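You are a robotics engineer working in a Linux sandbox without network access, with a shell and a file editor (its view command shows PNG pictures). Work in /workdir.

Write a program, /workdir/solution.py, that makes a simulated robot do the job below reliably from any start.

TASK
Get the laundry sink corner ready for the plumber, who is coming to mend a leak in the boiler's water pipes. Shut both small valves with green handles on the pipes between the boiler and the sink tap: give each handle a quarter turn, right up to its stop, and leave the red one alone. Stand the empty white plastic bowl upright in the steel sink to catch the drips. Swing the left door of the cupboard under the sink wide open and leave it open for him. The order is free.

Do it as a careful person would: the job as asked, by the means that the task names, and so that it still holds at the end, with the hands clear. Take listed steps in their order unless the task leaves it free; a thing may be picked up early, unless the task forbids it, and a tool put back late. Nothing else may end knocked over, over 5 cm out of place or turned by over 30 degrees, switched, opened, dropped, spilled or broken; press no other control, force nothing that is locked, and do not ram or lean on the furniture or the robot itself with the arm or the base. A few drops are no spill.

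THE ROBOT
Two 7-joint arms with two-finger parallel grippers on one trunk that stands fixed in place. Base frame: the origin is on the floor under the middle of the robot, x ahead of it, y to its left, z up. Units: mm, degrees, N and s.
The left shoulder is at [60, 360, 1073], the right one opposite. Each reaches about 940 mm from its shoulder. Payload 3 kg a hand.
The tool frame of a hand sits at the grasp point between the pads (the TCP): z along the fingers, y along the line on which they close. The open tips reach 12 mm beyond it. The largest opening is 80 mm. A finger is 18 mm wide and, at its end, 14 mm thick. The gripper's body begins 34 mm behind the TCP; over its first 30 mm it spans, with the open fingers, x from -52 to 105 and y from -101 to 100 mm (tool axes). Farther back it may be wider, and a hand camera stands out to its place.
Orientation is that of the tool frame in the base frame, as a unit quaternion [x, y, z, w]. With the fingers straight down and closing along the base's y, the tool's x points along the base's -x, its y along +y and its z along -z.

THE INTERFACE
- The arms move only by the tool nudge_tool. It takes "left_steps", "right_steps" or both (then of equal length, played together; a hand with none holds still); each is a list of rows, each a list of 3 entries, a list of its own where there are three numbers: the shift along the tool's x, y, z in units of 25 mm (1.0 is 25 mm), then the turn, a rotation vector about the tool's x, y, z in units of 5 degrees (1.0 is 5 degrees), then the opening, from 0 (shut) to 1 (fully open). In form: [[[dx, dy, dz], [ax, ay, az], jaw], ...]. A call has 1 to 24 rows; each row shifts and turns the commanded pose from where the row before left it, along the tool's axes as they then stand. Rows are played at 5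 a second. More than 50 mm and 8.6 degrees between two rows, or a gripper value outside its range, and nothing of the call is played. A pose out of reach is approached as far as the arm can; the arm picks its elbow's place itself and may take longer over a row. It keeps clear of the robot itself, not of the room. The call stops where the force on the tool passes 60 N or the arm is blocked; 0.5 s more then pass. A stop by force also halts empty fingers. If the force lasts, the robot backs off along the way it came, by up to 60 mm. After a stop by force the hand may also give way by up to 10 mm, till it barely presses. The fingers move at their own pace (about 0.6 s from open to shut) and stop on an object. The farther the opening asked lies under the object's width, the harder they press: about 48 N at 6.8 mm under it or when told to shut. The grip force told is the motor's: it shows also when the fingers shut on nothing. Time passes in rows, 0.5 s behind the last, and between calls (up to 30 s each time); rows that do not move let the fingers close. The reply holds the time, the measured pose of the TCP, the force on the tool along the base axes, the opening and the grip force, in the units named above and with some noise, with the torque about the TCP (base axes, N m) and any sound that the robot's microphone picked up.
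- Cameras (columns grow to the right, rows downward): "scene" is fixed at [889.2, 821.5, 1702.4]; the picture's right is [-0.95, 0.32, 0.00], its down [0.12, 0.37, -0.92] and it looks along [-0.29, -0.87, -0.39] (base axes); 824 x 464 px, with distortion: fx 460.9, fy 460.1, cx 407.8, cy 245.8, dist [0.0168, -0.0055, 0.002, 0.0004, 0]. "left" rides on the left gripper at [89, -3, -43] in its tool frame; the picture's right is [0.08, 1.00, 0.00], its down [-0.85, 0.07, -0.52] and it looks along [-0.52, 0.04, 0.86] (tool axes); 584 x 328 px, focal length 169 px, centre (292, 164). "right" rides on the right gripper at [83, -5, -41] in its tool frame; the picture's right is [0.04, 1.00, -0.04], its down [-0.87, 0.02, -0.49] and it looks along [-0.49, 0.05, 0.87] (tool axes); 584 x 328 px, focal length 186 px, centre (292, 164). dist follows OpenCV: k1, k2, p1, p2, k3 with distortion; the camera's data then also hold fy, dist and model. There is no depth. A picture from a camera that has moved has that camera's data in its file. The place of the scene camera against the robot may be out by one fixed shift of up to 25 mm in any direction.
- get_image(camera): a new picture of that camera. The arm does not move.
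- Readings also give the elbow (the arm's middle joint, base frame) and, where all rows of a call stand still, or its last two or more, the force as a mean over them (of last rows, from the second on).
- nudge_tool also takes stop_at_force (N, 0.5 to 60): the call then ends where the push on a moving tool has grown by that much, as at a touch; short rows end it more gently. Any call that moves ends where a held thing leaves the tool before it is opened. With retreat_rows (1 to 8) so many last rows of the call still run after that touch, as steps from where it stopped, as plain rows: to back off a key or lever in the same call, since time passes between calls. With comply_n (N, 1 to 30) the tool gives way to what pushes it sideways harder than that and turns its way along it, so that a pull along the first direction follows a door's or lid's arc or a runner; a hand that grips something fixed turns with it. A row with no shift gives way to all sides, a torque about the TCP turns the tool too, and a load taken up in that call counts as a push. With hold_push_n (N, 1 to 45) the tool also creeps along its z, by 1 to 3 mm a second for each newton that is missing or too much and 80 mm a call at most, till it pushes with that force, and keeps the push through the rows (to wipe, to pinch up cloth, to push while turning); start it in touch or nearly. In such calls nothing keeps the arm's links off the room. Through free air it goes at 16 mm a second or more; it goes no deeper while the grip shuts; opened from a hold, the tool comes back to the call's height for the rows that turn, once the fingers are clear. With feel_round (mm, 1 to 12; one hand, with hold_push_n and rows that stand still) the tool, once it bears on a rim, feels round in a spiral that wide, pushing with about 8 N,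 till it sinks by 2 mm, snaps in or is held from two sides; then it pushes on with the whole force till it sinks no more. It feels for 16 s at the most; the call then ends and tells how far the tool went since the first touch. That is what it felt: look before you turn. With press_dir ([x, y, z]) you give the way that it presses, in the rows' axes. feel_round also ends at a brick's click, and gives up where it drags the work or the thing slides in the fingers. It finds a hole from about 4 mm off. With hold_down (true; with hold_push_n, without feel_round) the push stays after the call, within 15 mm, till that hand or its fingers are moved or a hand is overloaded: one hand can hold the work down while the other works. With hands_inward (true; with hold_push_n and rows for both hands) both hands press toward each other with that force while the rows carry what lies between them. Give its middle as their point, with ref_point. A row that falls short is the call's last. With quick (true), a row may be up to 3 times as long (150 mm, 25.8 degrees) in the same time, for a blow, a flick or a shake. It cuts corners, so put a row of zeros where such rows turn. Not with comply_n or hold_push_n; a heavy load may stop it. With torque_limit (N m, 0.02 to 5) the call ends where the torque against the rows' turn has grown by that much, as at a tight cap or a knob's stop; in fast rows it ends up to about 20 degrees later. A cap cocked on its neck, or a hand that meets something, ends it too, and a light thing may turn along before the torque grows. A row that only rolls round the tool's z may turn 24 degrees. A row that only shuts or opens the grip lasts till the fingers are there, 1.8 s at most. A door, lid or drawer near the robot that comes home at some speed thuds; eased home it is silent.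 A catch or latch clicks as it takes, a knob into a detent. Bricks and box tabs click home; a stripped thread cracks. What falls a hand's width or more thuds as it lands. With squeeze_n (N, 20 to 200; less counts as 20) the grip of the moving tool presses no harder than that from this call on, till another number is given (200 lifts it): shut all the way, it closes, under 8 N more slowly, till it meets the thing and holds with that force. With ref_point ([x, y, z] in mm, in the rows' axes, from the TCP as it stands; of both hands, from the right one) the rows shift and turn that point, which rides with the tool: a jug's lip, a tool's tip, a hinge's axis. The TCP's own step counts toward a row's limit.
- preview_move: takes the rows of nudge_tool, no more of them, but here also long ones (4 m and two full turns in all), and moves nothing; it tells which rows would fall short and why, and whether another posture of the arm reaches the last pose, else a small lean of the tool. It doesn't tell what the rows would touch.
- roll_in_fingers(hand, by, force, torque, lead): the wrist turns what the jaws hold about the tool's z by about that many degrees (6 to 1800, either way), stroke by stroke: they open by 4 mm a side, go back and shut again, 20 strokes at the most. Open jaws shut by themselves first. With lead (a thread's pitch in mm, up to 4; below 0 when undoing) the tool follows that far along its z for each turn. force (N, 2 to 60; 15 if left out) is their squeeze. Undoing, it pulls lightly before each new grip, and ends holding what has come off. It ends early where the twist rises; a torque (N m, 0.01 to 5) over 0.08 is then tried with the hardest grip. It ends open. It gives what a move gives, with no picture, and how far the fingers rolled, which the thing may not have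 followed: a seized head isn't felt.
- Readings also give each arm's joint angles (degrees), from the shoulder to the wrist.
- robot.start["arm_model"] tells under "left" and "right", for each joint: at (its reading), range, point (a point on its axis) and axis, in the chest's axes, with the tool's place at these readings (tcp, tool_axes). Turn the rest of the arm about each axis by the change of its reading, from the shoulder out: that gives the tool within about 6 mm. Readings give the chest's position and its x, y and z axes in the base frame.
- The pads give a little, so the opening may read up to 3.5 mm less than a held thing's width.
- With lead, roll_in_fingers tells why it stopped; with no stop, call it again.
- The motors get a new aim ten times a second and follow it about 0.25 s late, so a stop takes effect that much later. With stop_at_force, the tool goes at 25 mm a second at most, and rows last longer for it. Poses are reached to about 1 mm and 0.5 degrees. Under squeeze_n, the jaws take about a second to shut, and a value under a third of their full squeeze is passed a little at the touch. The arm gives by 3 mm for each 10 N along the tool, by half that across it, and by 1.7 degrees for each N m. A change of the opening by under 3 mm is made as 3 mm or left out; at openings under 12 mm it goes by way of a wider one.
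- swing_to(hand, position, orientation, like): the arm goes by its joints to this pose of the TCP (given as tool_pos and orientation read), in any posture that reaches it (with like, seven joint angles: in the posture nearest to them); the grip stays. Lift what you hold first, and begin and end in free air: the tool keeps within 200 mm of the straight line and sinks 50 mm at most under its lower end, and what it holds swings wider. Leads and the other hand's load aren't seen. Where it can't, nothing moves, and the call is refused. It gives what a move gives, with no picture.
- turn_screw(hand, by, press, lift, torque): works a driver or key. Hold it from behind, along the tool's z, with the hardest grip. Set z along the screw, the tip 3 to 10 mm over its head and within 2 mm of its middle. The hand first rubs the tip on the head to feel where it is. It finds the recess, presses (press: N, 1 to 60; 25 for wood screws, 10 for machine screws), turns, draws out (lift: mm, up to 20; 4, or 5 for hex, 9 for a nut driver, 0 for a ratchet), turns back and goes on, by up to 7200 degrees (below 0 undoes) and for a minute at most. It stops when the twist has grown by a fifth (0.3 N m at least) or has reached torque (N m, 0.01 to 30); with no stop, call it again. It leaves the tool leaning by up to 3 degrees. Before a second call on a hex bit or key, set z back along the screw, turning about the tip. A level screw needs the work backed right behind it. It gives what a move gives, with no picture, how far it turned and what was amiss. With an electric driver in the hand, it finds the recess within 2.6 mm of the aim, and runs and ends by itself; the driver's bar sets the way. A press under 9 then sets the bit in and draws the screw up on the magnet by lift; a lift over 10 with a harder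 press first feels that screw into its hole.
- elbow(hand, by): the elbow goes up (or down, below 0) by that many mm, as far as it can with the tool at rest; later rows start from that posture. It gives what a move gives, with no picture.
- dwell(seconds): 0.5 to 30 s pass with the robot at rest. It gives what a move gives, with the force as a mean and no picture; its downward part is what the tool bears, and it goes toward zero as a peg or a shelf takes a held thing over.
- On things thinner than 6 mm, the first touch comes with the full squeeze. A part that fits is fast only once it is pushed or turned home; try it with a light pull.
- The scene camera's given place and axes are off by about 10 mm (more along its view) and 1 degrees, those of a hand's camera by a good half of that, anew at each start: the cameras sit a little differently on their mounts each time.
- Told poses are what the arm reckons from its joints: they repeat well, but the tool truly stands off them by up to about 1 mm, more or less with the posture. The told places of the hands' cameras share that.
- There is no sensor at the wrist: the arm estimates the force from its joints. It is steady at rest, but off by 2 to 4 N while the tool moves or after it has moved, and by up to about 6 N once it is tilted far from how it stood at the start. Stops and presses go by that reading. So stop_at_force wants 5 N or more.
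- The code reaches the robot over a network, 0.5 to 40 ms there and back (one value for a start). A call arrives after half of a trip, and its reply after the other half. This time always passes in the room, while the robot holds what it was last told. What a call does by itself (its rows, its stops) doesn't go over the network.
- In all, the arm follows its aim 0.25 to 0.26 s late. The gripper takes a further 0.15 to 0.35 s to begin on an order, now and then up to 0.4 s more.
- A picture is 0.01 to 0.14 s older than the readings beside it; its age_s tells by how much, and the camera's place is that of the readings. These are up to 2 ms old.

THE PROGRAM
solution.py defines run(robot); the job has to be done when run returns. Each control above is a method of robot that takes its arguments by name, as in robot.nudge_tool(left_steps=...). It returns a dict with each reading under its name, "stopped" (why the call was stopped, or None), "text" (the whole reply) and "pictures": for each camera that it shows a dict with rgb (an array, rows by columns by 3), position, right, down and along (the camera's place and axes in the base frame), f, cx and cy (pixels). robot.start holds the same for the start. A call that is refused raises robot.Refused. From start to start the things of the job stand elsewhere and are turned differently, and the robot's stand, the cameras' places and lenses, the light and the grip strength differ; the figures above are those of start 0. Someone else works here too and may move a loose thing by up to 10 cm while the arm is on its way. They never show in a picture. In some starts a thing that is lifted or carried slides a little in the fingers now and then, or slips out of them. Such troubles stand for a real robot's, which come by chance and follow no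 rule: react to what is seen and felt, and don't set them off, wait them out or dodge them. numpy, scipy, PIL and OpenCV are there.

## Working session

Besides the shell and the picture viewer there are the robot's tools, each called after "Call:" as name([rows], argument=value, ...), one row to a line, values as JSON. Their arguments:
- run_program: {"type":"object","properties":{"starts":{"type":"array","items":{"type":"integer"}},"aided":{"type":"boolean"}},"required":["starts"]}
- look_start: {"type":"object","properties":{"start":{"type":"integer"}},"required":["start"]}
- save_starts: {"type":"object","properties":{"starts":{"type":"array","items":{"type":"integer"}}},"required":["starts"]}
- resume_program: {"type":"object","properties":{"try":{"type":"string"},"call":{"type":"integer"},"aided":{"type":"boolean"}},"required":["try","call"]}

Start 0 reads:
time: 0.0
left_tool_pos: [573.1, 360.4, 1306.5]
left_orientation: [0.0, 1.0, 0.0, 0.0]
left_force: [0.0, 0.0, 0.0]
left_wrist_torque: [0.0, 0.0, 0.0]
left_finger_gap: 80.1
left_gripper_force: 0.1
left_joint angles: [0.7, -5.8, -0.7, 90.5, -0.1, 95.3, 0.0]
left_elbow: [110.0, 360.0, 1395.9]
right_tool_pos: [268.0, -310.7, 1558.4]
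right_orientation: [-0.001, 1.0, -0.001, -0.001]
right_force: [0.0, 0.0, 0.0]
right_wrist_torque: [0.0, 0.0, 0.0]
right_finger_gap: 80.1
right_gripper_force: 0.0
right_joint angles: [2.7, -17.6, 5.0, 50.7, 2.7, 146.8, 9.7]
right_elbow: [42.8, -353.9, 1399.1]
chest position: [0.2, 0.4, 1073.0]
chest axes: [[1.0, 0.0002, 0.0], [-0.0002, 1.0, 0.0], [0.0, 0.0, 1.0]]
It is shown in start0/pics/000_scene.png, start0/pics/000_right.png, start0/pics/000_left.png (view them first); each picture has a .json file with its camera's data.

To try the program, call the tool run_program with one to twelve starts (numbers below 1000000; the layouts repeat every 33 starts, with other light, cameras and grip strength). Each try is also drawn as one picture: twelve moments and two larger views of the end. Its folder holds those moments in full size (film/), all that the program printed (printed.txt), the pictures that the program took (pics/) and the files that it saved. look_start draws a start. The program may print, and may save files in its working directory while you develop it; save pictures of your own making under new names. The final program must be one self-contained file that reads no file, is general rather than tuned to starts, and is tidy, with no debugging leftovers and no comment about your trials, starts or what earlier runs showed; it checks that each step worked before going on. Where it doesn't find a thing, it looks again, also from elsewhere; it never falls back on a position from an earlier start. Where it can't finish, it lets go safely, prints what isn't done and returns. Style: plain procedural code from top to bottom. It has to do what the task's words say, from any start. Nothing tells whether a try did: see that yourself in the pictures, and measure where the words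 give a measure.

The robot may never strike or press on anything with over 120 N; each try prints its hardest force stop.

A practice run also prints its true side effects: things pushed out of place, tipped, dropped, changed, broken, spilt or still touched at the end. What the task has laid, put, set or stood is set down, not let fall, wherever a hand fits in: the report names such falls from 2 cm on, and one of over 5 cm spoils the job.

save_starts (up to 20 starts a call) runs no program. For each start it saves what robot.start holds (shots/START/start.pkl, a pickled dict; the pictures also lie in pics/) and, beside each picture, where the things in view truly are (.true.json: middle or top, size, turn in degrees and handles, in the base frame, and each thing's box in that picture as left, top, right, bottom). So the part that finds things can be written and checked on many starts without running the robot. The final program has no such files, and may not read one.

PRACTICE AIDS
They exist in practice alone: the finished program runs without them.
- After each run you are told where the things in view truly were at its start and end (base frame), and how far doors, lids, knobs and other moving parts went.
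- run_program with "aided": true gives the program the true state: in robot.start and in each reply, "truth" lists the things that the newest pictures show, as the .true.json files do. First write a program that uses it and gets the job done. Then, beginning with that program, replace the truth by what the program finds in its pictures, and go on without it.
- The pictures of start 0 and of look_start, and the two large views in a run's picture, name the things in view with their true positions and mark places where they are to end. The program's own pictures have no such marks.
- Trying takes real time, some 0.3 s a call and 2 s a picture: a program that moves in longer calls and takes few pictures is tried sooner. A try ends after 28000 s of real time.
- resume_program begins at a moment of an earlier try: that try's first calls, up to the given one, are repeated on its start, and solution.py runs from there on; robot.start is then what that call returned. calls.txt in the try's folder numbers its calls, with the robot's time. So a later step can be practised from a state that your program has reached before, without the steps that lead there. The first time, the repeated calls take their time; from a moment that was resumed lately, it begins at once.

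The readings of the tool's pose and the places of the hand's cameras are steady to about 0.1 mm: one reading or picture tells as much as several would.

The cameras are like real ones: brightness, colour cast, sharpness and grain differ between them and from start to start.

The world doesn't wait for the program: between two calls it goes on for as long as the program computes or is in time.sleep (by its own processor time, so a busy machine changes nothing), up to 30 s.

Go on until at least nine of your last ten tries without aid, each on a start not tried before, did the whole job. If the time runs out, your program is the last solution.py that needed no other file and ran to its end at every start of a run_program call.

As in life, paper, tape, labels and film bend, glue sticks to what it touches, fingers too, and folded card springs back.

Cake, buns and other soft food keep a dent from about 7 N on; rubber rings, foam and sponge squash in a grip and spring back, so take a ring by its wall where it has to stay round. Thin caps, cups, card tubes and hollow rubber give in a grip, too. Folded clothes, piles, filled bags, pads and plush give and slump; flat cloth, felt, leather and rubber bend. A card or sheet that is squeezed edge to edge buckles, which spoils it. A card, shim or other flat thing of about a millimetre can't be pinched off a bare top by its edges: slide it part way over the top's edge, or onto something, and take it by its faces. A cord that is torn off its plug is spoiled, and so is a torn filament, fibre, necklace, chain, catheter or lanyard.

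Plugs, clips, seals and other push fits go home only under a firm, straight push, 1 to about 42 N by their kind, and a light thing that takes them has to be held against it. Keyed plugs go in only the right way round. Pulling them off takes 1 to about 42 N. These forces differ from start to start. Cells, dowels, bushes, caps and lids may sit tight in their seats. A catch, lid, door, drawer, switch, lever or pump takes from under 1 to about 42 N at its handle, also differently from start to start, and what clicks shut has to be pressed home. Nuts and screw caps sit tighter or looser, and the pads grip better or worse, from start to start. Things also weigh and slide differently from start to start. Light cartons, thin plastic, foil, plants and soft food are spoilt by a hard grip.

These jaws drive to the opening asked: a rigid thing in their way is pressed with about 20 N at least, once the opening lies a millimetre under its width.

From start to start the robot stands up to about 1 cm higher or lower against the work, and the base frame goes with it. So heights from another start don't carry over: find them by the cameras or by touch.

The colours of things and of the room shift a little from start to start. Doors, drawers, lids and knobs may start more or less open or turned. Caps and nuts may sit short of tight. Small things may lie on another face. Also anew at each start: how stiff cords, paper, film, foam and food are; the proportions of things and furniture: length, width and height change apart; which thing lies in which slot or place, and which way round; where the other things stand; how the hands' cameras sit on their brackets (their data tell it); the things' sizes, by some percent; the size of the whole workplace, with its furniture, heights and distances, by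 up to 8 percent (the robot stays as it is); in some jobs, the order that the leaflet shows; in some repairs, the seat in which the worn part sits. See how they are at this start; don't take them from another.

```bash
cd /workdir; ls -laR . | head -50; cat start0/pics/*.json; nproc; free -g; python3 -c "import cv2, scipy, numpy; print(cv2.__version__, scipy.__version__, numpy.__version__)"
```

```text
.:
total 16
drwxr-xr-x  4 agent agent 4096 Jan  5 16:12 .
drwxr-xr-x 22 root  root  4096 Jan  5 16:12 ..
drwxr-xr-x  2 agent agent 4096 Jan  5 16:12 pics
drwxr-xr-x  3 agent agent 4096 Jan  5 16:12 start0

./pics:
total 8
drwxr-xr-x 2 agent agent 4096 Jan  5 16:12 .
drwxr-xr-x 4 agent agent 4096 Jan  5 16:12 ..

./start0:
total 12
drwxr-xr-x 3 agent agent 4096 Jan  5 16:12 .
drwxr-xr-x 4 agent agent 4096 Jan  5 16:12 ..
drwxr-xr-x 2 agent agent 4096 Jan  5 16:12 pics

./start0/pics:
total 1320
drwxr-xr-x 2 agent agent   4096 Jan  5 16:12 .
drwxr-xr-x 3 agent agent   4096 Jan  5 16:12 ..
-rw-r--r-- 1 agent agent    196 Jan  1  1970 000_left.json
-rw-r--r-- 1 agent agent 422940 Jan  1  1970 000_left.png
-rw-r--r-- 1 agent agent    196 Jan  1  1970 000_right.json
-rw-r--r-- 1 agent agent 338517 Jan  1  1970 000_right.png
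-rw-r--r-- 1 agent agent    271 Jan  1  1970 000_scene.json
-rw-r--r-- 1 agent agent 561208 Jan  1  1970 000_scene.png
{"position": [484.0, 357.0, 1349.5], "right": [-0.0781, 0.9969, -0.0027], "down": [0.8536, 0.0682, 0.5164], "along": [0.5151, 0.038, -0.8563], "f": 168.6, "cx": 292.0, "cy": 164.0, "age_s": 0.029}{"position": [186.0, -314.0, 1597.8], "right": [-0.0404, 0.9986, 0.0339], "down": [0.8722, 0.0188, 0.4888], "along": [0.4875, 0.0493, -0.8718], "f": 185.5, "cx": 292.0, "cy": 164.0, "age_s": 0.02}{"position": [889.2, 821.5, 1702.4], "right": [-0.948, 0.3183, 0.0], "down": [0.1233, 0.3672, -0.9219], "along": [-0.2935, -0.874, -0.3873], "f": 460.9, "cx": 407.8, "cy": 245.8, "fy": 460.1, "dist": [0.0168, -0.0055, 0.002, 0.0004, 0], "model": "radial", "age_s": 0.114}2
               total        used        free      shared  buff/cache   available
Mem:               3           0           3           0           0           3
Swap:              0           0           0
4.12.0 1.16.1 2.3.5
```

View /workdir/start0/pics/000_scene.png

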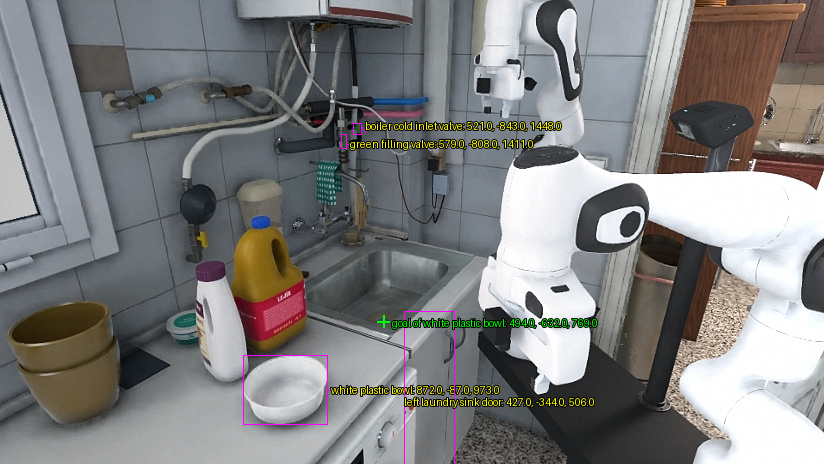

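View /workdir/start0/pics/000_right.png

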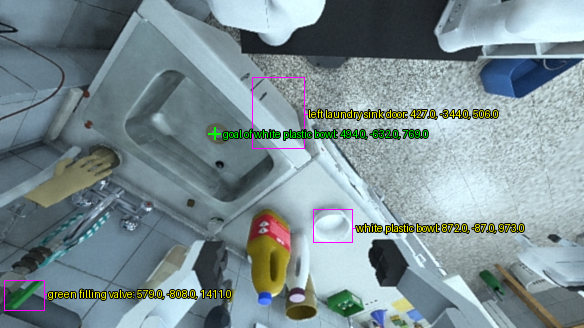

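View /workdir/start0/pics/000_left.png

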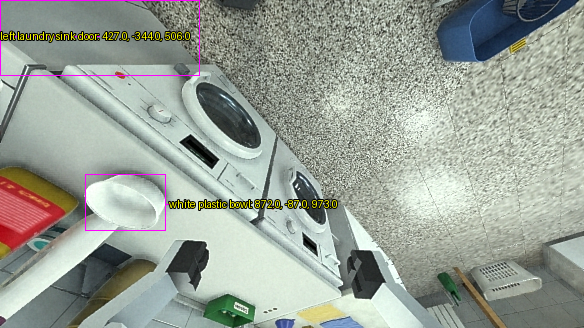

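Call:
save_starts(starts=[0,1,2,3,4,5,6,7,8,9,10,11,12,13,14,15,16,17,18,19])

```text
shots/0: start.pkl, pics/000_scene.true.json, pics/000_right.true.json, pics/000_left.true.json
shots/1: start.pkl, pics/000_scene.true.json, pics/000_right.true.json, pics/000_left.true.json
shots/2: start.pkl, pics/000_scene.true.json, pics/000_right.true.json, pics/000_left.true.json
shots/3: start.pkl, pics/000_scene.true.json, pics/000_right.true.json, pics/000_left.true.json
shots/4: start.pkl, pics/000_scene.true.json, pics/000_right.true.json, pics/000_left.true.json
shots/5: start.pkl, pics/000_scene.true.json, pics/000_right.true.json, pics/000_left.true.json
shots/6: start.pkl, pics/000_scene.true.json, pics/000_right.true.json, pics/000_left.true.json
shots/7: start.pkl, pics/000_scene.true.json, pics/000_right.true.json, pics/000_left.true.json
shots/8: start.pkl, pics/000_scene.true.json, pics/000_right.true.json, pics/000_left.true.json
shots/9: start.pkl, pics/000_scene.true.json, pics/000_right.true.json, pics/000_left.true.json
shots/10: start.pkl, pics/000_scene.true.json, pics/000_right.true.json, pics/000_left.true.json
shots/11: start.pkl, pics/000_scene.true.json, pics/000_right.true.json, pics/000_left.true.json
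shots/12: start.pkl, pics/000_scene.true.json, pics/000_right.true.json, pics/000_left.true.json
shots/13: start.pkl, pics/000_scene.true.json, pics/000_right.true.json, pics/000_left.true.json
shots/14: start.pkl, pics/000_scene.true.json, pics/000_right.true.json, pics/000_left.true.json
shots/15: start.pkl, pics/000_scene.true.json, pics/000_right.true.json, pics/000_left.true.json
shots/16: start.pkl, pics/000_scene.true.json, pics/000_right.true.json, pics/000_left.true.json
shots/17: start.pkl, pics/000_scene.true.json, pics/000_right.true.json, pics/000_left.true.json
shots/18: start.pkl, pics/000_scene.true.json, pics/000_right.true.json, pics/000_left.true.json
shots/19: start.pkl, pics/000_scene.true.json, pics/000_right.true.json, pics/000_left.true.json
```

```bash
cd /workdir; ls shots/0 shots/0/pics; for f in shots/0/pics/*.true.json; do echo $f; cat $f; echo; done; python3 -c "
import pickle
d=pickle.load(open('shots/0/start.pkl','rb'))
for k,v in d.items():
    if k=='pictures':
        for c,p in v.items(): print(c,{a:(b.shape if hasattr(b,'shape') and a=='rgb' else b) for a,b in p.items()})
    else: print(k,repr(v))
"
```

```text
shots/0:
pics
start.pkl

shots/0/pics:
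000_left.json
000_left.png
000_left.true.json
000_right.json
000_right.png
000_right.true.json
000_scene.json
000_scene.png
000_scene.true.json
shots/0/pics/000_left.true.json
{"time_s": 0.0, "things": [{"name": "green filling valve", "centre": [579.0, -808.0, 1411.0], "handles": [[578.0, -805.0, 1411.0]], "moves": "turns", "axis": [-0.1, 0.99, 0.0], "pivot": [581.0, -826.0, 1411.0], "now": 90.0, "shut_open": [0.0, 90.0]}, {"name": "boiler cold inlet valve", "centre": [521.0, -843.0, 1448.0], "handles": [[518.0, -840.0, 1448.0]], "moves": "turns", "axis": [-0.68, 0.73, 0.0], "pivot": [533.0, -856.0, 1448.0], "now": 90.0, "shut_open": [0.0, 90.0]}, {"name": "white plastic bowl", "centre": [872.0, -87.0, 973.0], "size": [184.0, 180.0, 66.0], "yaw": 85.0, "tilt": 0, "foot_top_z": [940.0, 1006.0], "box": [85, 174, 165, 230]}, {"name": "sink", "top": [494.0, -632.0, 769.0], "size": [321.0, 471.0], "yaw": 133.0}, {"name": "left laundry sink door", "centre": [427.0, -344.0, 506.0], "handles": [[309.0, -400.0, 759.0]], "moves": "turns", "axis": [0.0, 0.0, -1.0], "pivot": [545.0, -221.0, 106.0], "now": 0.0, "shut_open": [0.0, 105.0], "box": [0, 0, 199, 75]}]}
shots/0/pics/000_right.true.json
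{"time_s": 0.0, "things": [{"name": "green filling valve", "centre": [579.0, -808.0, 1411.0], "handles": [[578.0, -805.0, 1411.0]], "moves": "turns", "axis": [-0.1, 0.99, 0.0], "pivot": [581.0, -826.0, 1411.0], "now": 90.0, "shut_open": [0.0, 90.0], "box": [4, 280, 44, 310]}, {"name": "boiler cold inlet valve", "centre": [521.0, -843.0, 1448.0], "handles": [[518.0, -840.0, 1448.0]], "moves": "turns", "axis": [-0.68, 0.73, 0.0], "pivot": [533.0, -856.0, 1448.0], "now": 90.0, "shut_open": [0.0, 90.0]}, {"name": "white plastic bowl", "centre": [872.0, -87.0, 973.0], "size": [184.0, 180.0, 66.0], "yaw": 85.0, "tilt": 0, "foot_top_z": [940.0, 1006.0], "box": [313, 209, 352, 242]}, {"name": "sink", "top": [494.0, -632.0, 769.0], "size": [321.0, 471.0], "yaw": 133.0}, {"name": "left laundry sink door", "centre": [427.0, -344.0, 506.0], "handles": [[309.0, -400.0, 759.0]], "moves": "turns", "axis": [0.0, 0.0, -1.0], "pivot": [545.0, -221.0, 106.0], "now": 0.0, "shut_open": [0.0, 105.0], "box": [252, 77, 304, 148]}]}
shots/0/pics/000_scene.true.json
{"time_s": 0.0, "things": [{"name": "green filling valve", "centre": [579.0, -808.0, 1411.0], "handles": [[578.0, -805.0, 1411.0]], "moves": "turns", "axis": [-0.1, 0.99, 0.0], "pivot": [581.0, -826.0, 1411.0], "now": 90.0, "shut_open": [0.0, 90.0], "box": [341, 134, 346, 148]}, {"name": "boiler cold inlet valve", "centre": [521.0, -843.0, 1448.0], "handles": [[518.0, -840.0, 1448.0]], "moves": "turns", "axis": [-0.68, 0.73, 0.0], "pivot": [533.0, -856.0, 1448.0], "now": 90.0, "shut_open": [0.0, 90.0], "box": [353, 123, 361, 134]}, {"name": "white plastic bowl", "centre": [872.0, -87.0, 973.0], "size": [184.0, 180.0, 66.0], "yaw": 85.0, "tilt": 0, "foot_top_z": [940.0, 1006.0], "box": [243, 355, 327, 424]}, {"name": "sink", "top": [494.0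, -632.0, 769.0], "size": [321.0, 471.0], "yaw": 133.0}, {"name": "left laundry sink door", "centre": [427.0, -344.0, 506.0], "handles": [[309.0, -400.0, 759.0]], "moves": "turns", "axis": [0.0, 0.0, -1.0], "pivot": [545.0, -221.0, 106.0], "now": 0.0, "shut_open": [0.0, 105.0], "box": [404, 311, 454, 494]}]}
stopped None
text 'time: 0.0\nleft_tool_pos: [573.1, 360.4, 1306.5]\nleft_orientation: [0.0, 1.0, 0.0, 0.0]\nleft_force: [0.0, 0.0, 0.0]\nleft_wrist_torque: [0.0, 0.0, 0.0]\nleft_finger_gap: 80.1\nleft_gripper_force: 0.1\nleft_joint angles: [0.7, -5.8, -0.7, 90.5, -0.1, 95.3, 0.0]\nleft_elbow: [110.0, 360.0, 1395.9]\nright_tool_pos: [268.0, -310.7, 1558.4]\nright_orientation: [-0.001, 1.0, -0.001, -0.001]\nright_force: [0.0, 0.0, 0.0]\nright_wrist_torque: [0.0, 0.0, 0.0]\nright_finger_gap: 80.1\nright_gripper_force: 0.0\nright_joint angles: [2.7, -17.6, 5.0, 50.7, 2.7, 146.8, 9.7]\nright_elbow: [42.8, -353.9, 1399.1]\nchest position: [0.2, 0.4, 1073.0]\nchest axes: [[1.0, 0.0002, 0.0], [-0.0002, 1.0, 0.0], [0.0, 0.0, 1.0]]'
time 0.0
left_tool_pos [573.1, 360.4, 1306.5]
left_orientation [0.0, 1.0, 0.0, 0.0]
left_force [0.0, 0.0, 0.0]
left_wrist_torque [0.0, 0.0, 0.0]
left_finger_gap 80.1
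left_gripper_force 0.1
left_joint angles [0.7, -5.8, -0.7, 90.5, -0.1, 95.3, 0.0]
left_elbow [110.0, 360.0, 1395.9]
right_tool_pos [268.0, -310.7, 1558.4]
right_orientation [-0.001, 1.0, -0.001, -0.001]
right_force [0.0, 0.0, 0.0]
right_wrist_torque [0.0, 0.0, 0.0]
right_finger_gap 80.1
right_gripper_force 0.0
right_joint angles [2.7, -17.6, 5.0, 50.7, 2.7, 146.8, 9.7]
right_elbow [42.8, -353.9, 1399.1]
chest position [0.2, 0.4, 1073.0]
chest axes [[1.0, 0.0002, 0.0], [-0.0002, 1.0, 0.0], [0.0, 0.0, 1.0]]
scene {'position': array([ 889.2,  821.5, 1702.4]), 'right': array([-0.948 ,  0.3183,  0.    ]), 'down': array([ 0.1233,  0.3672, -0.9219]), 'along': array([-0.2935, -0.874 , -0.3873]), 'f': 460.9, 'cx': 407.8, 'cy': 245.8, 'fy': 460.1, 'dist': array([ 0.0168, -0.0055,  0.002 ,  0.0004,  0.    ]), 'model': 'radial', 'age_s': 0.114, 'rgb': (464, 824, 3)}
right {'position': array([ 186. , -314. , 1597.8]), 'right': array([-0.0404,  0.9986,  0.0339]), 'down': array([0.8722, 0.0188, 0.4888]), 'along': array([ 0.4875,  0.0493, -0.8718]), 'f': 185.5, 'cx': 292.0, 'cy': 164.0, 'age_s': 0.02, 'rgb': (328, 584, 3)}
left {'position': array([ 484. ,  357. , 1349.5]), 'right': array([-0.0781,  0.9969, -0.0027]), 'down': array([0.8536, 0.0682, 0.5164]), 'along': array([ 0.5151,  0.038 , -0.8563]), 'f': 168.6, 'cx': 292.0, 'cy': 164.0, 'age_s': 0.029, 'rgb': (328, 584, 3)}
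arm_model {'left': {'at': [0.73, -5.77, -0.68, 90.45, -0.05, 95.28, 0.04], 'range': [[-164.0, 164.0], [-99.0, 99.0], [-164.0, 164.0], [6.0, 174.0], [-164.0, 164.0], [-33.0, 179.0], [-209.0, 119.0]], 'point': [[60.0, 360.0, 0.0], [60.0, 360.0, 0.0], [28.2, 360.4, 314.4], [110.3, 360.3, 322.7], [485.0, 360.2, 440.4], [485.0, 360.2, 440.4], [573.1, 360.1, 333.5]], 'axis': [[0.0, 0.0, -1.0], [0.0127, 0.9999, 0.0], [0.1005, -0.0013, -0.9949], [0.0008, 1.0, -0.0012], [-0.9957, 0.0007, -0.0927], [0.0007, 1.0, -0.0003], [-0.0007, 0.0003, 1.0]], 'slides': [False, False, False, False, False, False, False], 'tcp': [573.2, 360.1, 233.5], 'tool_axes': [[-1.0, -0.0001, -0.0007], [-0.0001, 1.0, -0.0003], [0.0007, -0.0003, -1.0]]}, 'right': {'at': [2.73, -17.56, 5.04, 50.71, 2.68, 146.83, 9.69], 'range': [[-164.0, 164.0], [-99.0, 99.0], [-164.0, 164.0], [6.0, 174.0], [-164.0, 164.0], [-33.0, 179.0], [-209.0, 119.0]], 'point': [[60.0, -360.0, 0.0], [60.0, -360.0, 0.0], [-35.3, -364.5, 301.3], [42.7, -353.6, 326.1], [181.5, -325.4, 692.4], [181.5, -325.4, 692.4], [268.1, -310.6, 585.3]], 'axis': [[0.0, 0.0, 1.0], [-0.0476, 0.9989, 0.0], [-0.3014, -0.0144, 0.9534], [-0.1311, 0.991, -0.0265], [0.5401, 0.0938, 0.8364], [-0.1699, 0.9855, -0.0009], [-0.001, -0.001, -1.0]], 'slides': [False, False, False, False, False, False, False], 'tcp': [268.0, -310.7, 485.3], 'tool_axes': [[-1.0, -0.0016, 0.001], [-0.0016, 1.0, -0.001], [-0.001, -0.001, -1.0]]}}
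```

Call:
save_starts(starts=[20,21,22,23,24,25,26,27,28,29,30,31,32,33,34,35,36,37,38,39])

```text
shots/20: start.pkl, pics/000_scene.true.json, pics/000_right.true.json, pics/000_left.true.json
shots/21: start.pkl, pics/000_scene.true.json, pics/000_right.true.json, pics/000_left.true.json
shots/22: start.pkl, pics/000_scene.true.json, pics/000_right.true.json, pics/000_left.true.json
shots/23: start.pkl, pics/000_scene.true.json, pics/000_right.true.json, pics/000_left.true.json
shots/24: start.pkl, pics/000_scene.true.json, pics/000_right.true.json, pics/000_left.true.json
shots/25: start.pkl, pics/000_scene.true.json, pics/000_right.true.json, pics/000_left.true.json
shots/26: start.pkl, pics/000_scene.true.json, pics/000_right.true.json, pics/000_left.true.json
shots/27: start.pkl, pics/000_scene.true.json, pics/000_right.true.json, pics/000_left.true.json
shots/28: start.pkl, pics/000_scene.true.json, pics/000_right.true.json, pics/000_left.true.json
shots/29: start.pkl, pics/000_scene.true.json, pics/000_right.true.json, pics/000_left.true.json
shots/30: start.pkl, pics/000_scene.true.json, pics/000_right.true.json, pics/000_left.true.json
shots/31: start.pkl, pics/000_scene.true.json, pics/000_right.true.json, pics/000_left.true.json
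shots/32: start.pkl, pics/000_scene.true.json, pics/000_right.true.json, pics/000_left.true.json
shots/33: start.pkl, pics/000_scene.true.json, pics/000_right.true.json, pics/000_left.true.json
shots/34: start.pkl, pics/000_scene.true.json, pics/000_right.true.json, pics/000_left.true.json
shots/35: start.pkl, pics/000_scene.true.json, pics/000_right.true.json, pics/000_left.true.json
shots/36: start.pkl, pics/000_scene.true.json, pics/000_right.true.json, pics/000_left.true.json
shots/37: start.pkl, pics/000_scene.true.json, pics/000_right.true.json, pics/000_left.true.json
shots/38: start.pkl, pics/000_scene.true.json, pics/000_right.true.json, pics/000_left.true.json
shots/39: start.pkl, pics/000_scene.true.json, pics/000_right.true.json, pics/000_left.true.json
```

```bash
cd /workdir; cat > tab.py <<'E'
import pickle,json,glob,numpy as np
np.set_printoptions(suppress=True,linewidth=200,precision=2)
for s in range(40):
    d=pickle.load(open(f'shots/{s}/start.pkl','rb'))
    T={}
    for c in ('scene','left','right'):
        for t in json.load(open(f'shots/{s}/pics/000_{c}.true.json'))['things']: T[t['name']]=t
    p=d['pictures']['scene']
    print(s,'cam',p['position'],p['along'],p['f'],p['rgb'].shape,p.get('model'), 'L',d['left_tool_pos'],'R',d['right_tool_pos'],d['chest position'], [ (d['pictures'][c]['f'],d['pictures'][c]['rgb'].shape,d['pictures'][c].get('model')) for c in ('left','right')])
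    for n,t in T.items():
        print('    ',n[:14],{k:v for k,v in t.items() if k not in('name','box','moves','shut_open')})
E
python3 tab.py | cut -c1-260 | head -130
```

```text
0 cam [ 889.2  821.5 1702.4] [-0.29 -0.87 -0.39] 460.9 (464, 824, 3) radial L [573.1, 360.4, 1306.5] R [268.0, -310.7, 1558.4] [0.2, 0.4, 1073.0] [(168.6, (328, 584, 3), None), (185.5, (328, 584, 3), None)]
     green filling  {'centre': [579.0, -808.0, 1411.0], 'handles': [[578.0, -805.0, 1411.0]], 'axis': [-0.1, 0.99, 0.0], 'pivot': [581.0, -826.0, 1411.0], 'now': 90.0}
     boiler cold in {'centre': [521.0, -843.0, 1448.0], 'handles': [[518.0, -840.0, 1448.0]], 'axis': [-0.68, 0.73, 0.0], 'pivot': [533.0, -856.0, 1448.0], 'now': 90.0}
     white plastic  {'centre': [872.0, -87.0, 973.0], 'size': [184.0, 180.0, 66.0], 'yaw': 85.0, 'tilt': 0, 'foot_top_z': [940.0, 1006.0]}
     sink {'top': [494.0, -632.0, 769.0], 'size': [321.0, 471.0], 'yaw': 133.0}
     left laundry s {'centre': [427.0, -344.0, 506.0], 'handles': [[309.0, -400.0, 759.0]], 'axis': [0.0, 0.0, -1.0], 'pivot': [545.0, -221.0, 106.0], 'now': 0.0}
1 cam [ 490.   570.6 2070.8] [ 0.11 -0.69 -0.72] 398.7 (464, 824, 3) radial L [339.8, 360.1, 1497.0] R [279.5, -300.6, 1497.1] [-0.1, 0.1, 1073.1] [(173.1, (328, 584, 3), None), (178.8, (328, 584, 3), None)]
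     green filling  {'centre': [614.0, -682.0, 1352.0], 'handles': [[613.0, -679.0, 1352.0]], 'axis': [-0.24, 0.97, 0.0], 'pivot': [618.0, -699.0, 1352.0], 'now': 90.0}
     boiler cold in {'centre': [563.0, -723.0, 1387.0], 'handles': [[561.0, -721.0, 1387.0]], 'axis': [-0.77, 0.63, 0.0], 'pivot': [577.0, -734.0, 1387.0], 'now': 90.0}
     white plastic  {'centre': [766.0, 80.0, 932.0], 'size': [187.0, 182.0, 64.0], 'yaw': -38.0, 'tilt': 0, 'foot_top_z': [899.0, 964.0]}
     sink {'top': [510.0, -526.0, 735.0], 'size': [308.0, 452.0], 'yaw': 141.0}
     left laundry s {'centre': [408.0, -261.0, 482.0], 'handles': [[303.0, -329.0, 725.0]], 'axis': [0.0, 0.0, -1.0], 'pivot': [504.0, -129.0, 98.0], 'now': 0.0}
2 cam [ 331.6  901.5 1954.8] [ 0.28 -0.77 -0.57] 388.7 (464, 824, 3) radial L [573.3, 359.6, 1306.4] R [218.3, -255.3, 1571.5] [0.0, -0.2, 1073.1] [(165.0, (328, 584, 3), None), (158.3, (328, 584, 3), None)]
     green filling  {'centre': [642.0, -682.0, 1425.0], 'handles': [[642.0, -679.0, 1425.0]], 'axis': [-0.18, 0.98, 0.0], 'pivot': [646.0, -701.0, 1425.0], 'now': 90.0}
     boiler cold in {'centre': [587.0, -722.0, 1462.0], 'handles': [[584.0, -719.0, 1462.0]], 'axis': [-0.73, 0.68, 0.0], 'pivot': [600.0, -734.0, 1462.0], 'now': 90.0}
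     white plastic  {'centre': [951.0, 142.0, 985.0], 'size': [195.0, 190.0, 70.0], 'yaw': 24.0, 'tilt': 0, 'foot_top_z': [950.0, 1020.0]}
     sink {'top': [544.0, -512.0, 778.0], 'size': [323.0, 474.0], 'yaw': 137.0}
     left laundry s {'centre': [455.0, -227.0, 512.0], 'handles': [[341.0, -292.0, 767.0]], 'axis': [0.0, 0.0, -1.0], 'pivot': [565.0, -95.0, 109.0], 'now': 0.0}
3 cam [ 898.7  773.  1886.6] [-0.34 -0.77 -0.54] 395.3 (464, 824, 3) radial L [573.2, 360.2, 1306.4] R [273.1, -306.6, 1540.8] [0.0, 0.1, 1073.0] [(169.5, (328, 584, 3), None), (152.4, (328, 584, 3), None)]
     green filling  {'centre': [625.0, -739.0, 1394.0], 'handles': [[624.0, -736.0, 1394.0]], 'axis': [-0.23, 0.97, 0.0], 'pivot': [629.0, -757.0, 1394.0], 'now': 90.0}
     boiler cold in {'centre': [573.0, -780.0, 1431.0], 'handles': [[570.0, -778.0, 1431.0]], 'axis': [-0.77, 0.64, 0.0], 'pivot': [586.0, -792.0, 1431.0], 'now': 90.0}
     white plastic  {'centre': [885.0, 98.0, 960.0], 'size': [183.0, 179.0, 66.0], 'yaw': -46.0, 'tilt': 0, 'foot_top_z': [927.0, 993.0]}
     sink {'top': [519.0, -577.0, 757.0], 'size': [318.0, 467.0], 'yaw': 140.0}
     left laundry s {'centre': [416.0, -301.0, 496.0], 'handles': [[307.0, -372.0, 747.0]], 'axis': [0.0, 0.0, -1.0], 'pivot': [517.0, -166.0, 99.0], 'now': 0.0}
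4 cam [ 431.5  870.2 1868.7] [ 0.12 -0.83 -0.55] 410.9 (464, 824, 3) radial L [573.3, 360.1, 1306.2] R [263.6, -315.0, 1529.4] [0.0, -0.1, 1073.0] [(159.4, (328, 584, 3), None), (173.4, (328, 584, 3), None)]
     green filling  {'centre': [619.0, -664.0, 1347.0], 'handles': [[619.0, -661.0, 1347.0]], 'axis': [-0.26, 0.97, 0.0], 'pivot': [624.0, -681.0, 1347.0], 'now': 90.0}
     boiler cold in {'centre': [570.0, -705.0, 1382.0], 'handles': [[567.0, -703.0, 1382.0]], 'axis': [-0.79, 0.62, 0.0], 'pivot': [583.0, -716.0, 1382.0], 'now': 90.0}
     white plastic  {'centre': [848.0, 103.0, 928.0], 'size': [189.0, 185.0, 66.0], 'yaw': -157.0, 'tilt': 0, 'foot_top_z': [894.0, 961.0]}
     sink {'top': [513.0, -510.0, 730.0], 'size': [308.0, 452.0], 'yaw': 142.0}
     left laundry s {'centre': [406.0, -246.0, 477.0], 'handles': [[303.0, -316.0, 720.0]], 'axis': [0.0, 0.0, -1.0], 'pivot': [501.0, -112.0, 93.0], 'now': 0.0}
5 cam [ -55.  1707.7 2147.5] [ 0.27 -0.84 -0.48] 620.9 (464, 824, 3) radial L [306.4, 138.9, 1508.9] R [316.6, -112.8, 1509.0] [0.2, -0.1, 1073.1] [(158.0, (328, 584, 3), None), (153.4, (328, 584, 3), None)]
     green filling  {'centre': [907.0, -194.0, 1363.0], 'handles': [[904.0, -192.0, 1363.0]], 'axis': [-0.75, 0.66, 0.0], 'pivot': [920.0, -205.0, 1363.0], 'now': 90.0}
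     boiler cold in {'centre': [889.0, -256.0, 1399.0], 'handles': [[885.0, -256.0, 1399.0]], 'axis': [-1.0, 0.07, 0.0], 'pivot': [906.0, -257.0, 1399.0], 'now': 90.0}
     white plastic  {'centre': [618.0, 450.0, 942.0], 'size': [180.0, 175.0, 67.0], 'yaw': -116.0, 'tilt': 0, 'foot_top_z': [909.0, 976.0]}
     sink {'top': [731.0, -125.0, 744.0], 'size': [310.0, 454.0], 'yaw': 176.0}
     left laundry s {'centre': [494.0, 34.0, 489.0], 'handles': [[448.0, -83.0, 734.0]], 'axis': [0.0, 0.0, -1.0], 'pivot': [497.0, 198.0, 104.0], 'now': 0.0}
6 cam [1187.2 1254.9 2306. ] [-0.41 -0.75 -0.53] 639.7 (464, 824, 3) radial L [573.5, 360.2, 1306.2] R [273.0, -305.9, 1548.8] [0.1, 0.1, 1073.2] [(186.4, (328, 584, 3), None), (153.2, (328, 584, 3), None)]
     green filling  {'centre': [574.0, -759.0, 1402.0], 'handles': [[574.0, -756.0, 1402.0]], 'axis': [-0.16, 0.99, 0.0], 'pivot': [577.0, -777.0, 1402.0], 'now': 90.0}
     boiler cold in {'centre': [519.0, -797.0, 1439.0], 'handles': [[516.0, -794.0, 1439.0]], 'axis': [-0.72, 0.69, 0.0], 'pivot': [532.0, -809.0, 1439.0], 'now': 90.0}
     white plastic  {'centre': [785.0, 29.0, 967.0], 'size': [188.0, 184.0, 69.0], 'yaw': -114.0, 'tilt': 0, 'foot_top_z': [933.0, 1001.0]}
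     sink {'top': [480.0, -589.0, 762.0], 'size': [320.0, 469.0], 'yaw': 136.0}
     left laundry s {'centre': [397.0, -305.0, 499.0], 'handles': [[283.0, -368.0, 751.0]], 'axis': [0.0, 0.0, -1.0], 'pivot': [508.0, -177.0, 101.0], 'now': 0.0}
7 cam [ 484.4  827.9 1875.2] [ 0.01 -0.85 -0.52] 396.7 (464, 824, 3) radial L [573.4, 359.3, 1306.0] R [271.6, -307.7, 1559.6] [-0.1, 0.0, 1072.9] [(174.2, (328, 584, 3), None), (169.8, (328, 584, 3), None)]
     green filling  {'centre': [638.0, -722.0, 1413.0], 'handles': [[637.0, -719.0, 1413.0]], 'axis': [-0.23, 0.97, 0.0], 'pivot': [642.0, -740.0, 1413.0], 'now': 90.0}
     boiler cold in {'centre': [585.0, -764.0, 1450.0], 'handles': [[582.0, -762.0, 1450.0]], 'axis': [-0.77, 0.64, 0.0], 'pivot': [599.0, -775.0, 1450.0], 'now': 90.0}
     white plastic  {'centre': [756.0, 8.0, 975.0], 'size': [186.0, 181.0, 65.0], 'yaw': -48.0, 'tilt': 0, 'foot_top_z': [942.0, 1008.0]}
     sink {'top': [531.0, -559.0, 771.0], 'size': [321.0, 470.0], 'yaw': 140.0}
     left laundry s {'centre': [427.0, -282.0, 508.0], 'handles': [[318.0, -352.0, 761.0]], 'axis': [0.0, 0.0, -1.0], 'pivot': [529.0, -145.0, 109.0], 'now': 0.0}
8 cam [ 989.5  530.6 1933.5] [-0.41 -0.67 -0.62] 407.4 (464, 824, 3) radial L [573.3, 360.0, 1306.3] R [265.1, -313.9, 1527.3] [0.1, -0.1, 1072.9] [(152.5, (328, 584, 3), None), (186.3, (328, 584, 3), None)]
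     green filling  {'centre': [599.0, -716.0, 1359.0], 'handles': [[599.0, -714.0, 1359.0]], 'axis': [-0.19, 0.98, 0.0], 'pivot': [603.0, -734.0, 1359.0], 'now': 90.0}
     boiler cold in {'centre': [547.0, -755.0, 1394.0], 'handles': [[545.0, -752.0, 1394.0]], 'axis': [-0.74, 0.67, 0.0], 'pivot': [560.0, -766.0, 1394.0], 'now': 90.0}
     white plastic  {'centre': [812.0, -4.0, 939.0], 'size': [183.0, 179.0, 63.0], 'yaw': 141.0, 'tilt': 0, 'foot_top_z': [907.0, 970.0]}
     sink {'top': [504.0, -556.0, 743.0], 'size': [308.0, 451.0], 'yaw': 138.0}
     left laundry s {'centre': [415.0, -286.0, 490.0], 'handles': [[307.0, -349.0, 733.0]], 'axis': [0.0, 0.0, -1.0], 'pivot': [517.0, -159.0, 107.0], 'now': 0.0}
9 cam [ 308.   965.9 1914.9] [ 0.26 -0.78 -0.57] 420.2 (464, 824, 3) radial L [304.3, 142.4, 1528.4] R [286.5, -175.2, 1528.3] [0.1, 0.0, 1073.1] [(171.6, (328, 584, 3), None), (183.8, (328, 584, 3), None)]
     green filling  {'centre': [931.0, -253.0, 1382.0], 'handles': [[929.0, -251.0, 1382.0]], 'axis': [-0.74, 0.67, 0.0], 'pivot': [944.0, -265.0, 1382.0], 'now': 90.0}
     boiler cold in {'centre': [911.0, -316.0, 1419.0], 'handles': [[908.0, -316.0, 1419.0]], 'axis': [-1.0, 0.09, 0.0], 'pivot': [929.0, -318.0, 1419.0], 'now': 90.0}
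     white plastic  {'centre': [700.0, 393.0, 954.0], 'size': [183.0, 178.0, 68.0], 'yaw': 92.0, 'tilt': 0, 'foot_top_z': [920.0, 988.0]}
     sink {'top': [754.0, -180.0, 752.0], 'size': [315.0, 462.0], 'yaw': 175.0}
     left laundry s {'centre': [516.0, -13.0, 493.0], 'handles': [[467.0, -130.0, 742.0]], 'axis': [0.0, 0.0, -1.0], 'pivot': [522.0, 154.0, 101.0], 'now': 0.0}
10 cam [  20.4 -751.9 1938.6] [ 0.53  0.44 -0.72] 482.6 (464, 824, 3) radial L [336.0, -7.3, 1441.6] R [255.5, -320.9, 1522.5] [0.0, 0.1, 1072.8] [(154.7, (328, 584, 3), None), (178.6, (328, 584, 3), None)]
     green filling  {'centre': [936.0, -402.0, 1269.0], 'handles': [[933.0, -401.0, 1269.0]], 'axis': [-0.86, 0.51, 0.0], 'pivot': [950.0, -411.0, 1269.0], 'now': 90.0}
     boiler cold in {'centre': [930.0, -463.0, 1302.0], 'handles': [[927.0, -463.0, 1302.0]], 'axis': [-0.99, -0.11, 0.0], 'pivot': [946.0, -461.0, 1302.0], 'now': 90.0}
     white plastic  {'centre': [593.0, 16.0, 875.0], 'size': [175.0, 170.0, 62.0], 'yaw': 152.0, 'tilt': 0, 'foot_top_z': [844.0, 906.0]}
     sink {'top': [763.0, -369.0, 690.0], 'size': [289.0, 424.0], 'yaw': -174.0}
     left laundry s {'centre': [518.0, -264.0, 453.0], 'handles': [[496.0, -379.0, 681.0]], 'axis': [0.0, 0.0, -1.0], 'pivot': [493.0, -112.0, 93.0], 'now': 0.0}
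11 cam [ 247.1  635.1 1540.2] [ 0.16 -0.9  -0.4 ] 444.0 (464, 824, 3) radial L [333.8, -37.7, 1396.7] R [312.0, -371.1, 1457.8] [-0.1, -0.1, 1073.2] [(164.7, (328, 584, 3), None), (165.0, (328, 584, 3), None)]
     green filling  {'centre': [903.0, -595.0, 1254.0], 'handles': [[901.0, -593.0, 1254.0]], 'axis': [-0.76, 0.65, 0.0], 'pivot': [916.0, -605.0, 1254.0], 'now': 90.0}
     boiler cold in {'centre': [887.0, -653.0, 1287.0], 'handles': [[884.0, -652.0, 1287.0]], 'axis': [-1.0, 0.06, 0.0], 'pivot': [903.0, -654.0, 1287.0], 'now': 90.0}
     white plastic  {'centre': [577.0, -81.0, 864.0], 'size': [176.0, 171.0, 60.0], 'yaw': 4.0, 'tilt': 0, 'foot_top_z': [834.0, 894.0]}
     sink {'top': [740.0, -534.0, 681.0], 'size': [286.0, 420.0], 'yaw': 177.0}
     left laundry s {'centre': [519.0, -389.0, 446.0], 'handles': [[478.0, -497.0, 672.0]], 'axis': [0.0, 0.0, -1.0], 'pivot': [520.0, -237.0, 90.0], 'now': 0.0}
12 cam [ 107.3 1047.3 1666.7] [ 0.41 -0.8  -0.43] 414.4 (464, 824, 3) radial L [307.0, 135.8, 1503.3] R [314.9, -116.8, 1503.1] [-0.1, -0.1, 1073.1] [(167.2, (328, 584, 3), None), (157.1, (328, 584, 3), None)]
     green filling  {'centre': [916.0, -240.0, 1358.0], 'handles': [[914.0, -238.0, 1358.0]], 'axis': [-0.73, 0.68, 0.0], 'pivot': [929.0, -252.0, 1358.0], 'now': 90.0}
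     boiler cold in {'centre': [896.0, -302.0, 1393.0], 'handles': [[892.0, -302.0, 1393.0]], 'axis': [-0.99, 0.11, 0.0], 'pivot': [913.0, -304.0, 1393.0], 'now': 90.0}
     white plastic  {'centre': [703.0, 321.0, 937.0], 'size': [189.0, 184.0, 67.0], 'yaw': -30.0, 'tilt': 0, 'foot_top_z': [904.0, 971.0]}
     sink {'top': [743.0, -166.0, 739.0], 'size': [309.0, 454.0], 'yaw': 174.0}
     left laundry s {'centre': [512.0, 2.0, 484.0], 'handles': [[461.0, -113.0, 728.0]], 'axis': [0.0, 0.0, -1.0], 'pivot': [520.0, 166.0, 99.0], 'now': 0.0}
13 cam [ 420.  1047.4 2314.5] [ 0.11 -0.69 -0.71] 577.8 (464, 824, 3) radial L [313.6, 120.0, 1530.5] R [305.2, -139.3, 1530.6] [-0.0, 0.0, 1073.0] [(162.8, (328, 584, 3), None), (181.6, (328, 584, 3), None)]
     green filling  {'centre': [930.0, -246.0, 1385.0], 'handles': [[928.0, -244.0, 1385.0]], 'axis': [-0.74, 0.67, 0.0], 'pivot': [943.0, -258.0, 1385.0], 'now': 90.0}
     boiler cold in {'centre': [910.0, -309.0, 1421.0], 'handles': [[907.0, -308.0, 1421.0]], 'axis': [-1.0, 0.1, 0.0], 'pivot': [927.0, -310.0, 1421.0], 'now': 90.0}
     white plastic  {'centre': [678.0, 344.0, 958.0], 'size': [184.0, 179.0, 66.0], 'yaw': -56.0, 'tilt': 0, 'foot_top_z': [925.0, 991.0]}
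     sink {'top': [754.0, -172.0, 758.0], 'size': [313.0, 459.0], 'yaw': 174.0}
     left laundry s {'centre': [518.0, -5.0, 501.0], 'handles': [[469.0, -122.0, 748.0]], 'axis': [0.0, 0.0, -1.0], 'pivot': [525.0, 160.0, 111.0], 'now': 0.0}
14 cam [ 835.1  664.8 1962.6] [-0.34 -0.71 -0.62] 401.0 (464, 824, 3) radial L [573.2, 360.1, 1306.3] R [242.3, -331.5, 1519.2] [0.0, 0.2, 1072.9] [(157.0, (328, 584, 3), None), (163.1, (328, 584, 3), None)]
     green filling  {'centre': [625.0, -700.0, 1373.0], 'handles': [[624.0, -697.0, 1373.0]], 'axis': [-0.21, 0.98, 0.0], 'pivot': [628.0, -718.0, 1373.0], 'now': 90.0}
     boiler cold in {'centre': [572.0, -740.0, 1409.0], 'handles': [[569.0, -738.0, 1409.0]], 'axis': [-0.75, 0.66, 0.0], 'pivot': [585.0, -751.0, 1409.0], 'now': 90.0}
     white plastic  {'centre': [811.0, 74.0, 946.0], 'size': [189.0, 184.0, 67.0], 'yaw': -123.0, 'tilt': 0, 'foot_top_z': [912.0, 979.0]}
     sink {'top': [525.0, -538.0, 745.0], 'size': [314.0, 461.0], 'yaw': 139.0}
     left laundry s {'centre': [430.0, -264.0, 486.0], 'handles': [[321.0, -330.0, 734.0]], 'axis': [0.0, 0.0, -1.0], 'pivot': [533.0, -133.0, 96.0], 'now': 0.0}
15 cam [-105.6 -811.2 1834.5] [ 0.63  0.39 -0.67] 460.6 (464, 824, 3) radial L [330.1, -63.5, 1366.2] R [398.4, -471.1, 1397.3] [-0.1, -0.1, 1072.8] [(165.0, (328, 584, 3), None), (189.4, (328, 584, 3), None)]
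     green filling  {'centre': [918.0, -534.0, 1224.0], 'handles': [[916.0, -532.0, 1224.0]], 'axis': [-0.84, 0.54, 0.0], 'pivot': [931.0, -542.0, 1224.0], 'now': 90.0}
     boiler cold in {'centre': [910.0, -592.0, 1257.0], 'handles': [[907.0, -592.0, 1257.0]], 'axis': [-1.0, -0.07, 0.0], 'pivot': [926.0, -591.0, 1257.0], 'now': 90.0}
     white plastic  {'centre': [609.0, 12.0, 844.0], 'size': [170.0, 165.0, 59.0], 'yaw': -5.0, 'tilt': 0, 'foot_top_z': [814.0, 873.0]}
     sink {'top': [752.0, -496.0, 665.0], 'size': [279.0, 410.0], 'yaw': -176.0}
     left laundry s {'centre': [520.0, -385.0, 436.0], 'handles': [[494.0, -495.0, 656.0]], 'axis': [0.0, 0.0, -1.0], 'pivot': [501.0, -238.0, 88.0], 'now': 0.0}
16 cam [ 853.   660.  1921.2] [-0.32 -0.77 -0.56] 393.6 (464, 824, 3) radial L [573.4, 359.9, 1306.0] R [198.5, -271.4, 1559.5] [0.0, 0.2, 1073.0] [(175.0, (328, 584, 3), None), (172.9, (328, 584, 3), None)]
     green filling  {'centre': [584.0, -746.0, 1413.0], 'handles': [[584.0, -744.0, 1413.0]], 'axis': [-0.08, 1.0, 0.0], 'pivot': [585.0, -765.0, 1413.0], 'now': 90.0}
     boiler cold in {'centre': [525.0, -780.0, 1450.0], 'handles': [[523.0, -777.0, 1450.0]], 'axis': [-0.66, 0.75, 0.0], 'pivot': [537.0, -793.0, 1450.0], 'now': 90.0}
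     white plastic  {'centre': [813.0, -121.0, 974.0], 'size': [192.0, 187.0, 68.0], 'yaw': 94.0, 'tilt': 0, 'foot_top_z': [940.0, 1008.0]}
     sink {'top': [504.0, -568.0, 769.0], 'size': [322.0, 472.0], 'yaw': 131.0}
     left laundry s {'centre': [445.0, -276.0, 504.0], 'handles': [[326.0, -329.0, 758.0]], 'axis': [0.0, 0.0, -1.0], 'pivot': [568.0, -157.0, 103.0], 'now': 0.0}
17 cam [ 491.5  784.3 1898.8] [ 0.07 -0.82 -0.57] 419.4 (464, 824, 3) radial L [340.0, 360.3, 1497.2] R [235.7, -336.1, 1496.9] [-0.0, -0.2, 1072.9] [(154.4, (328, 584, 3), None), (189.7, (328, 584, 3), None)]
     green filling  {'centre': [599.0, -736.0, 1352.0], 'handles': [[599.0, -733.0, 1352.0]], 'axis': [-0.18, 0.98, 0.0], 'pivot': [603.0, -753.0, 1352.0], 'now': 90.0}
     boiler cold in {'centre': [547.0, -774.0, 1387.0], 'handles': [[544.0, -771.0, 1387.0]], 'axis': [-0.74, 0.68, 0.0], 'pivot': [559.0, -785.0, 1387.0], 'now': 90.0}
     white plastic  {'centre': [862.0, 72.0, 933.0], 'size': [187.0, 182.0, 66.0], 'yaw': -45.0, 'tilt': 0, 'foot_top_z': [900.0, 966.0]}
     sink {'top': [505.0, -574.0, 736.0], 'size': [308.0, 452.0], 'yaw': 137.0}
     left laundry s {'centre': [419.0, -303.0, 483.0], 'handles': [[311.0, -366.0, 726.0]], 'axis': [0.0, 0.0, -1.0], 'pivot': [523.0, -177.0, 100.0], 'now': 0.0}
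18 cam [ 708.3  676.8 1833.7] [-0.25 -0.74 -0.62] 435.0 (464, 824, 3) radial L [331.0, -55.1, 1393.4] R [274.9, -305.0, 1491.4] [0.1, 0.2, 1073.1] [(161.5, (328, 584, 3), None), (163.2, (328, 584, 3), None)]
     green filling  {'centre': [596.0, -626.0, 1251.0], 'handles': [[595.0, -624.0, 1251.0]], 'axis': [-0.22, 0.98, 0.0], 'pivot': [599.0, -642.0, 1251.0], 'now': 90.0}
     boiler cold in {'centre': [548.0, -663.0, 1283.0], 'handles': [[546.0, -661.0, 1283.0]], 'axis': [-0.76, 0.65, 0.0], 'pivot': [560.0, -673.0, 1283.0], 'now': 90.0}
     white plastic  {'centre': [752.0, 68.0, 862.0], 'size': [164.0, 160.0, 60.0], 'yaw': 154.0, 'tilt': 0, 'foot_top_z': [832.0, 892.0]}
     sink {'top': [503.0, -480.0, 680.0], 'size': [285.0, 418.0], 'yaw': 139.0}
     left laundry s {'centre': [414.0, -232.0, 445.0], 'handles': [[316.0, -293.0, 670.0]], 'axis': [0.0, 0.0, -1.0], 'pivot': [506.0, -112.0, 90.0], 'now': 0.0}
     boiler control {'centre': [485.0, -541.0, 1686.0], 'handles': [[466.0, -524.0, 1774.0]], 'axis': [-0.65, -0.76, 0.0], 'pivot': [502.0, -555.0, 1583.0], 'now': 0.0}
19 cam [ 714.3  575.8 2011. ] [-0.29 -0.69 -0.67] 386.1 (464, 824, 3) radial L [340.5, 360.0, 1500.3] R [243.9, -329.8, 1501.5] [-0.1, 0.1, 1073.0] [(162.5, (328, 584, 3), None), (155.4, (328, 584, 3), None)]
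     green filling  {'centre': [620.0, -690.0, 1355.0], 'handles': [[619.0, -688.0, 1355.0]], 'axis': [-0.2, 0.98, 0.0], 'pivot': [624.0, -708.0, 1355.0], 'now': 90.0}
     boiler cold in {'centre': [568.0, -729.0, 1391.0], 'handles': [[566.0, -727.0, 1391.0]], 'axis': [-0.75, 0.66, 0.0], 'pivot': [581.0, -741.0, 1391.0], 'now': 90.0}
     white plastic  {'centre': [770.0, -4.0, 935.0], 'size': [179.0, 175.0, 63.0], 'yaw': -177.0, 'tilt': 0, 'foot_top_z': [904.0, 966.0]}
     sink {'top': [522.0, -531.0, 739.0], 'size': [308.0, 451.0], 'yaw': 139.0}
     left laundry s {'centre': [430.0, -262.0, 486.0], 'handles': [[323.0, -327.0, 729.0]], 'axis': [0.0, 0.0, -1.0], 'pivot': [531.0, -134.0, 103.0], 'now': 0.0}
20 cam [ -39.8 -779.4 1944.6] [ 0.55  0.4  -0.74] 491.4 (464, 824, 3) radial L [334.4, -32.6, 1402.6] R [282.5, -395.2, 1488.6] [0.0, -0.0, 1073.0] [(170.1, (328, 584, 3), None), (155.8, (328, 584, 3), None)]
     green filling  {'centre': [910.0, -537.0, 1260.0], 'handles': [[908.0, -535.0, 1260.0]], 'axis': [-0.84, 0.54, 0.0], 'pivot': [924.0, -545.0, 1260.0], 'now': 90.0}
     boiler cold in {'centre': [902.0, -596.0, 1293.0], 'handles': [[899.0, -596.0, 1293.0]], 'axis': [-1.0, -0.07, 0.0], 'pivot': [918.0, -595.0, 1293.0], 'now': 90.0}
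     white plastic  {'centre': [581.0, 101.0, 872.0], 'size': [163.0, 159.0, 58.0], 'yaw': -140.0, 'tilt': 0, 'foot_top_z': [843.0, 901.0]}
     sink {'top': [742.0, -498.0, 691.0], 'size': [284.0, 417.0], 'yaw': -176.0}
     left laundry s {'centre': [505.0, -384.0, 457.0], 'handles': [[478.0, -496.0, 682.0]], 'axis': [0.0, 0.0, -1.0], 'pivot': [486.0, -235.0, 103.0], 'now': 0.0}
21 cam [ 888.   774.8 1732. ] [-0.36 -0.82 -0.44] 426.6 (464, 824, 3) radial L [573.1, 359.9, 1306.6] R [184.9, -280.2, 1511.4] [0.1, -0.0, 1073.0] [(164.1, (328, 584, 3), None), (189.0, (328, 584, 3), None)]
     green filling  {'centre': [575.0, -724.0, 1366.0], 'handles': [[574.0, -721.0, 1366.0]], 'axis': [-0.14, 0.99, 0.0], 'pivot': [577.0, -741.0, 1366.0], 'now': 90.0}
     boiler cold in {'centre': [520.0, -759.0, 1402.0], 'handles': [[518.0, -757.0, 1402.0]], 'axis': [-0.71, 0.71, 0.0], 'pivot': [532.0, -772.0, 1402.0], 'now': 90.0}
```

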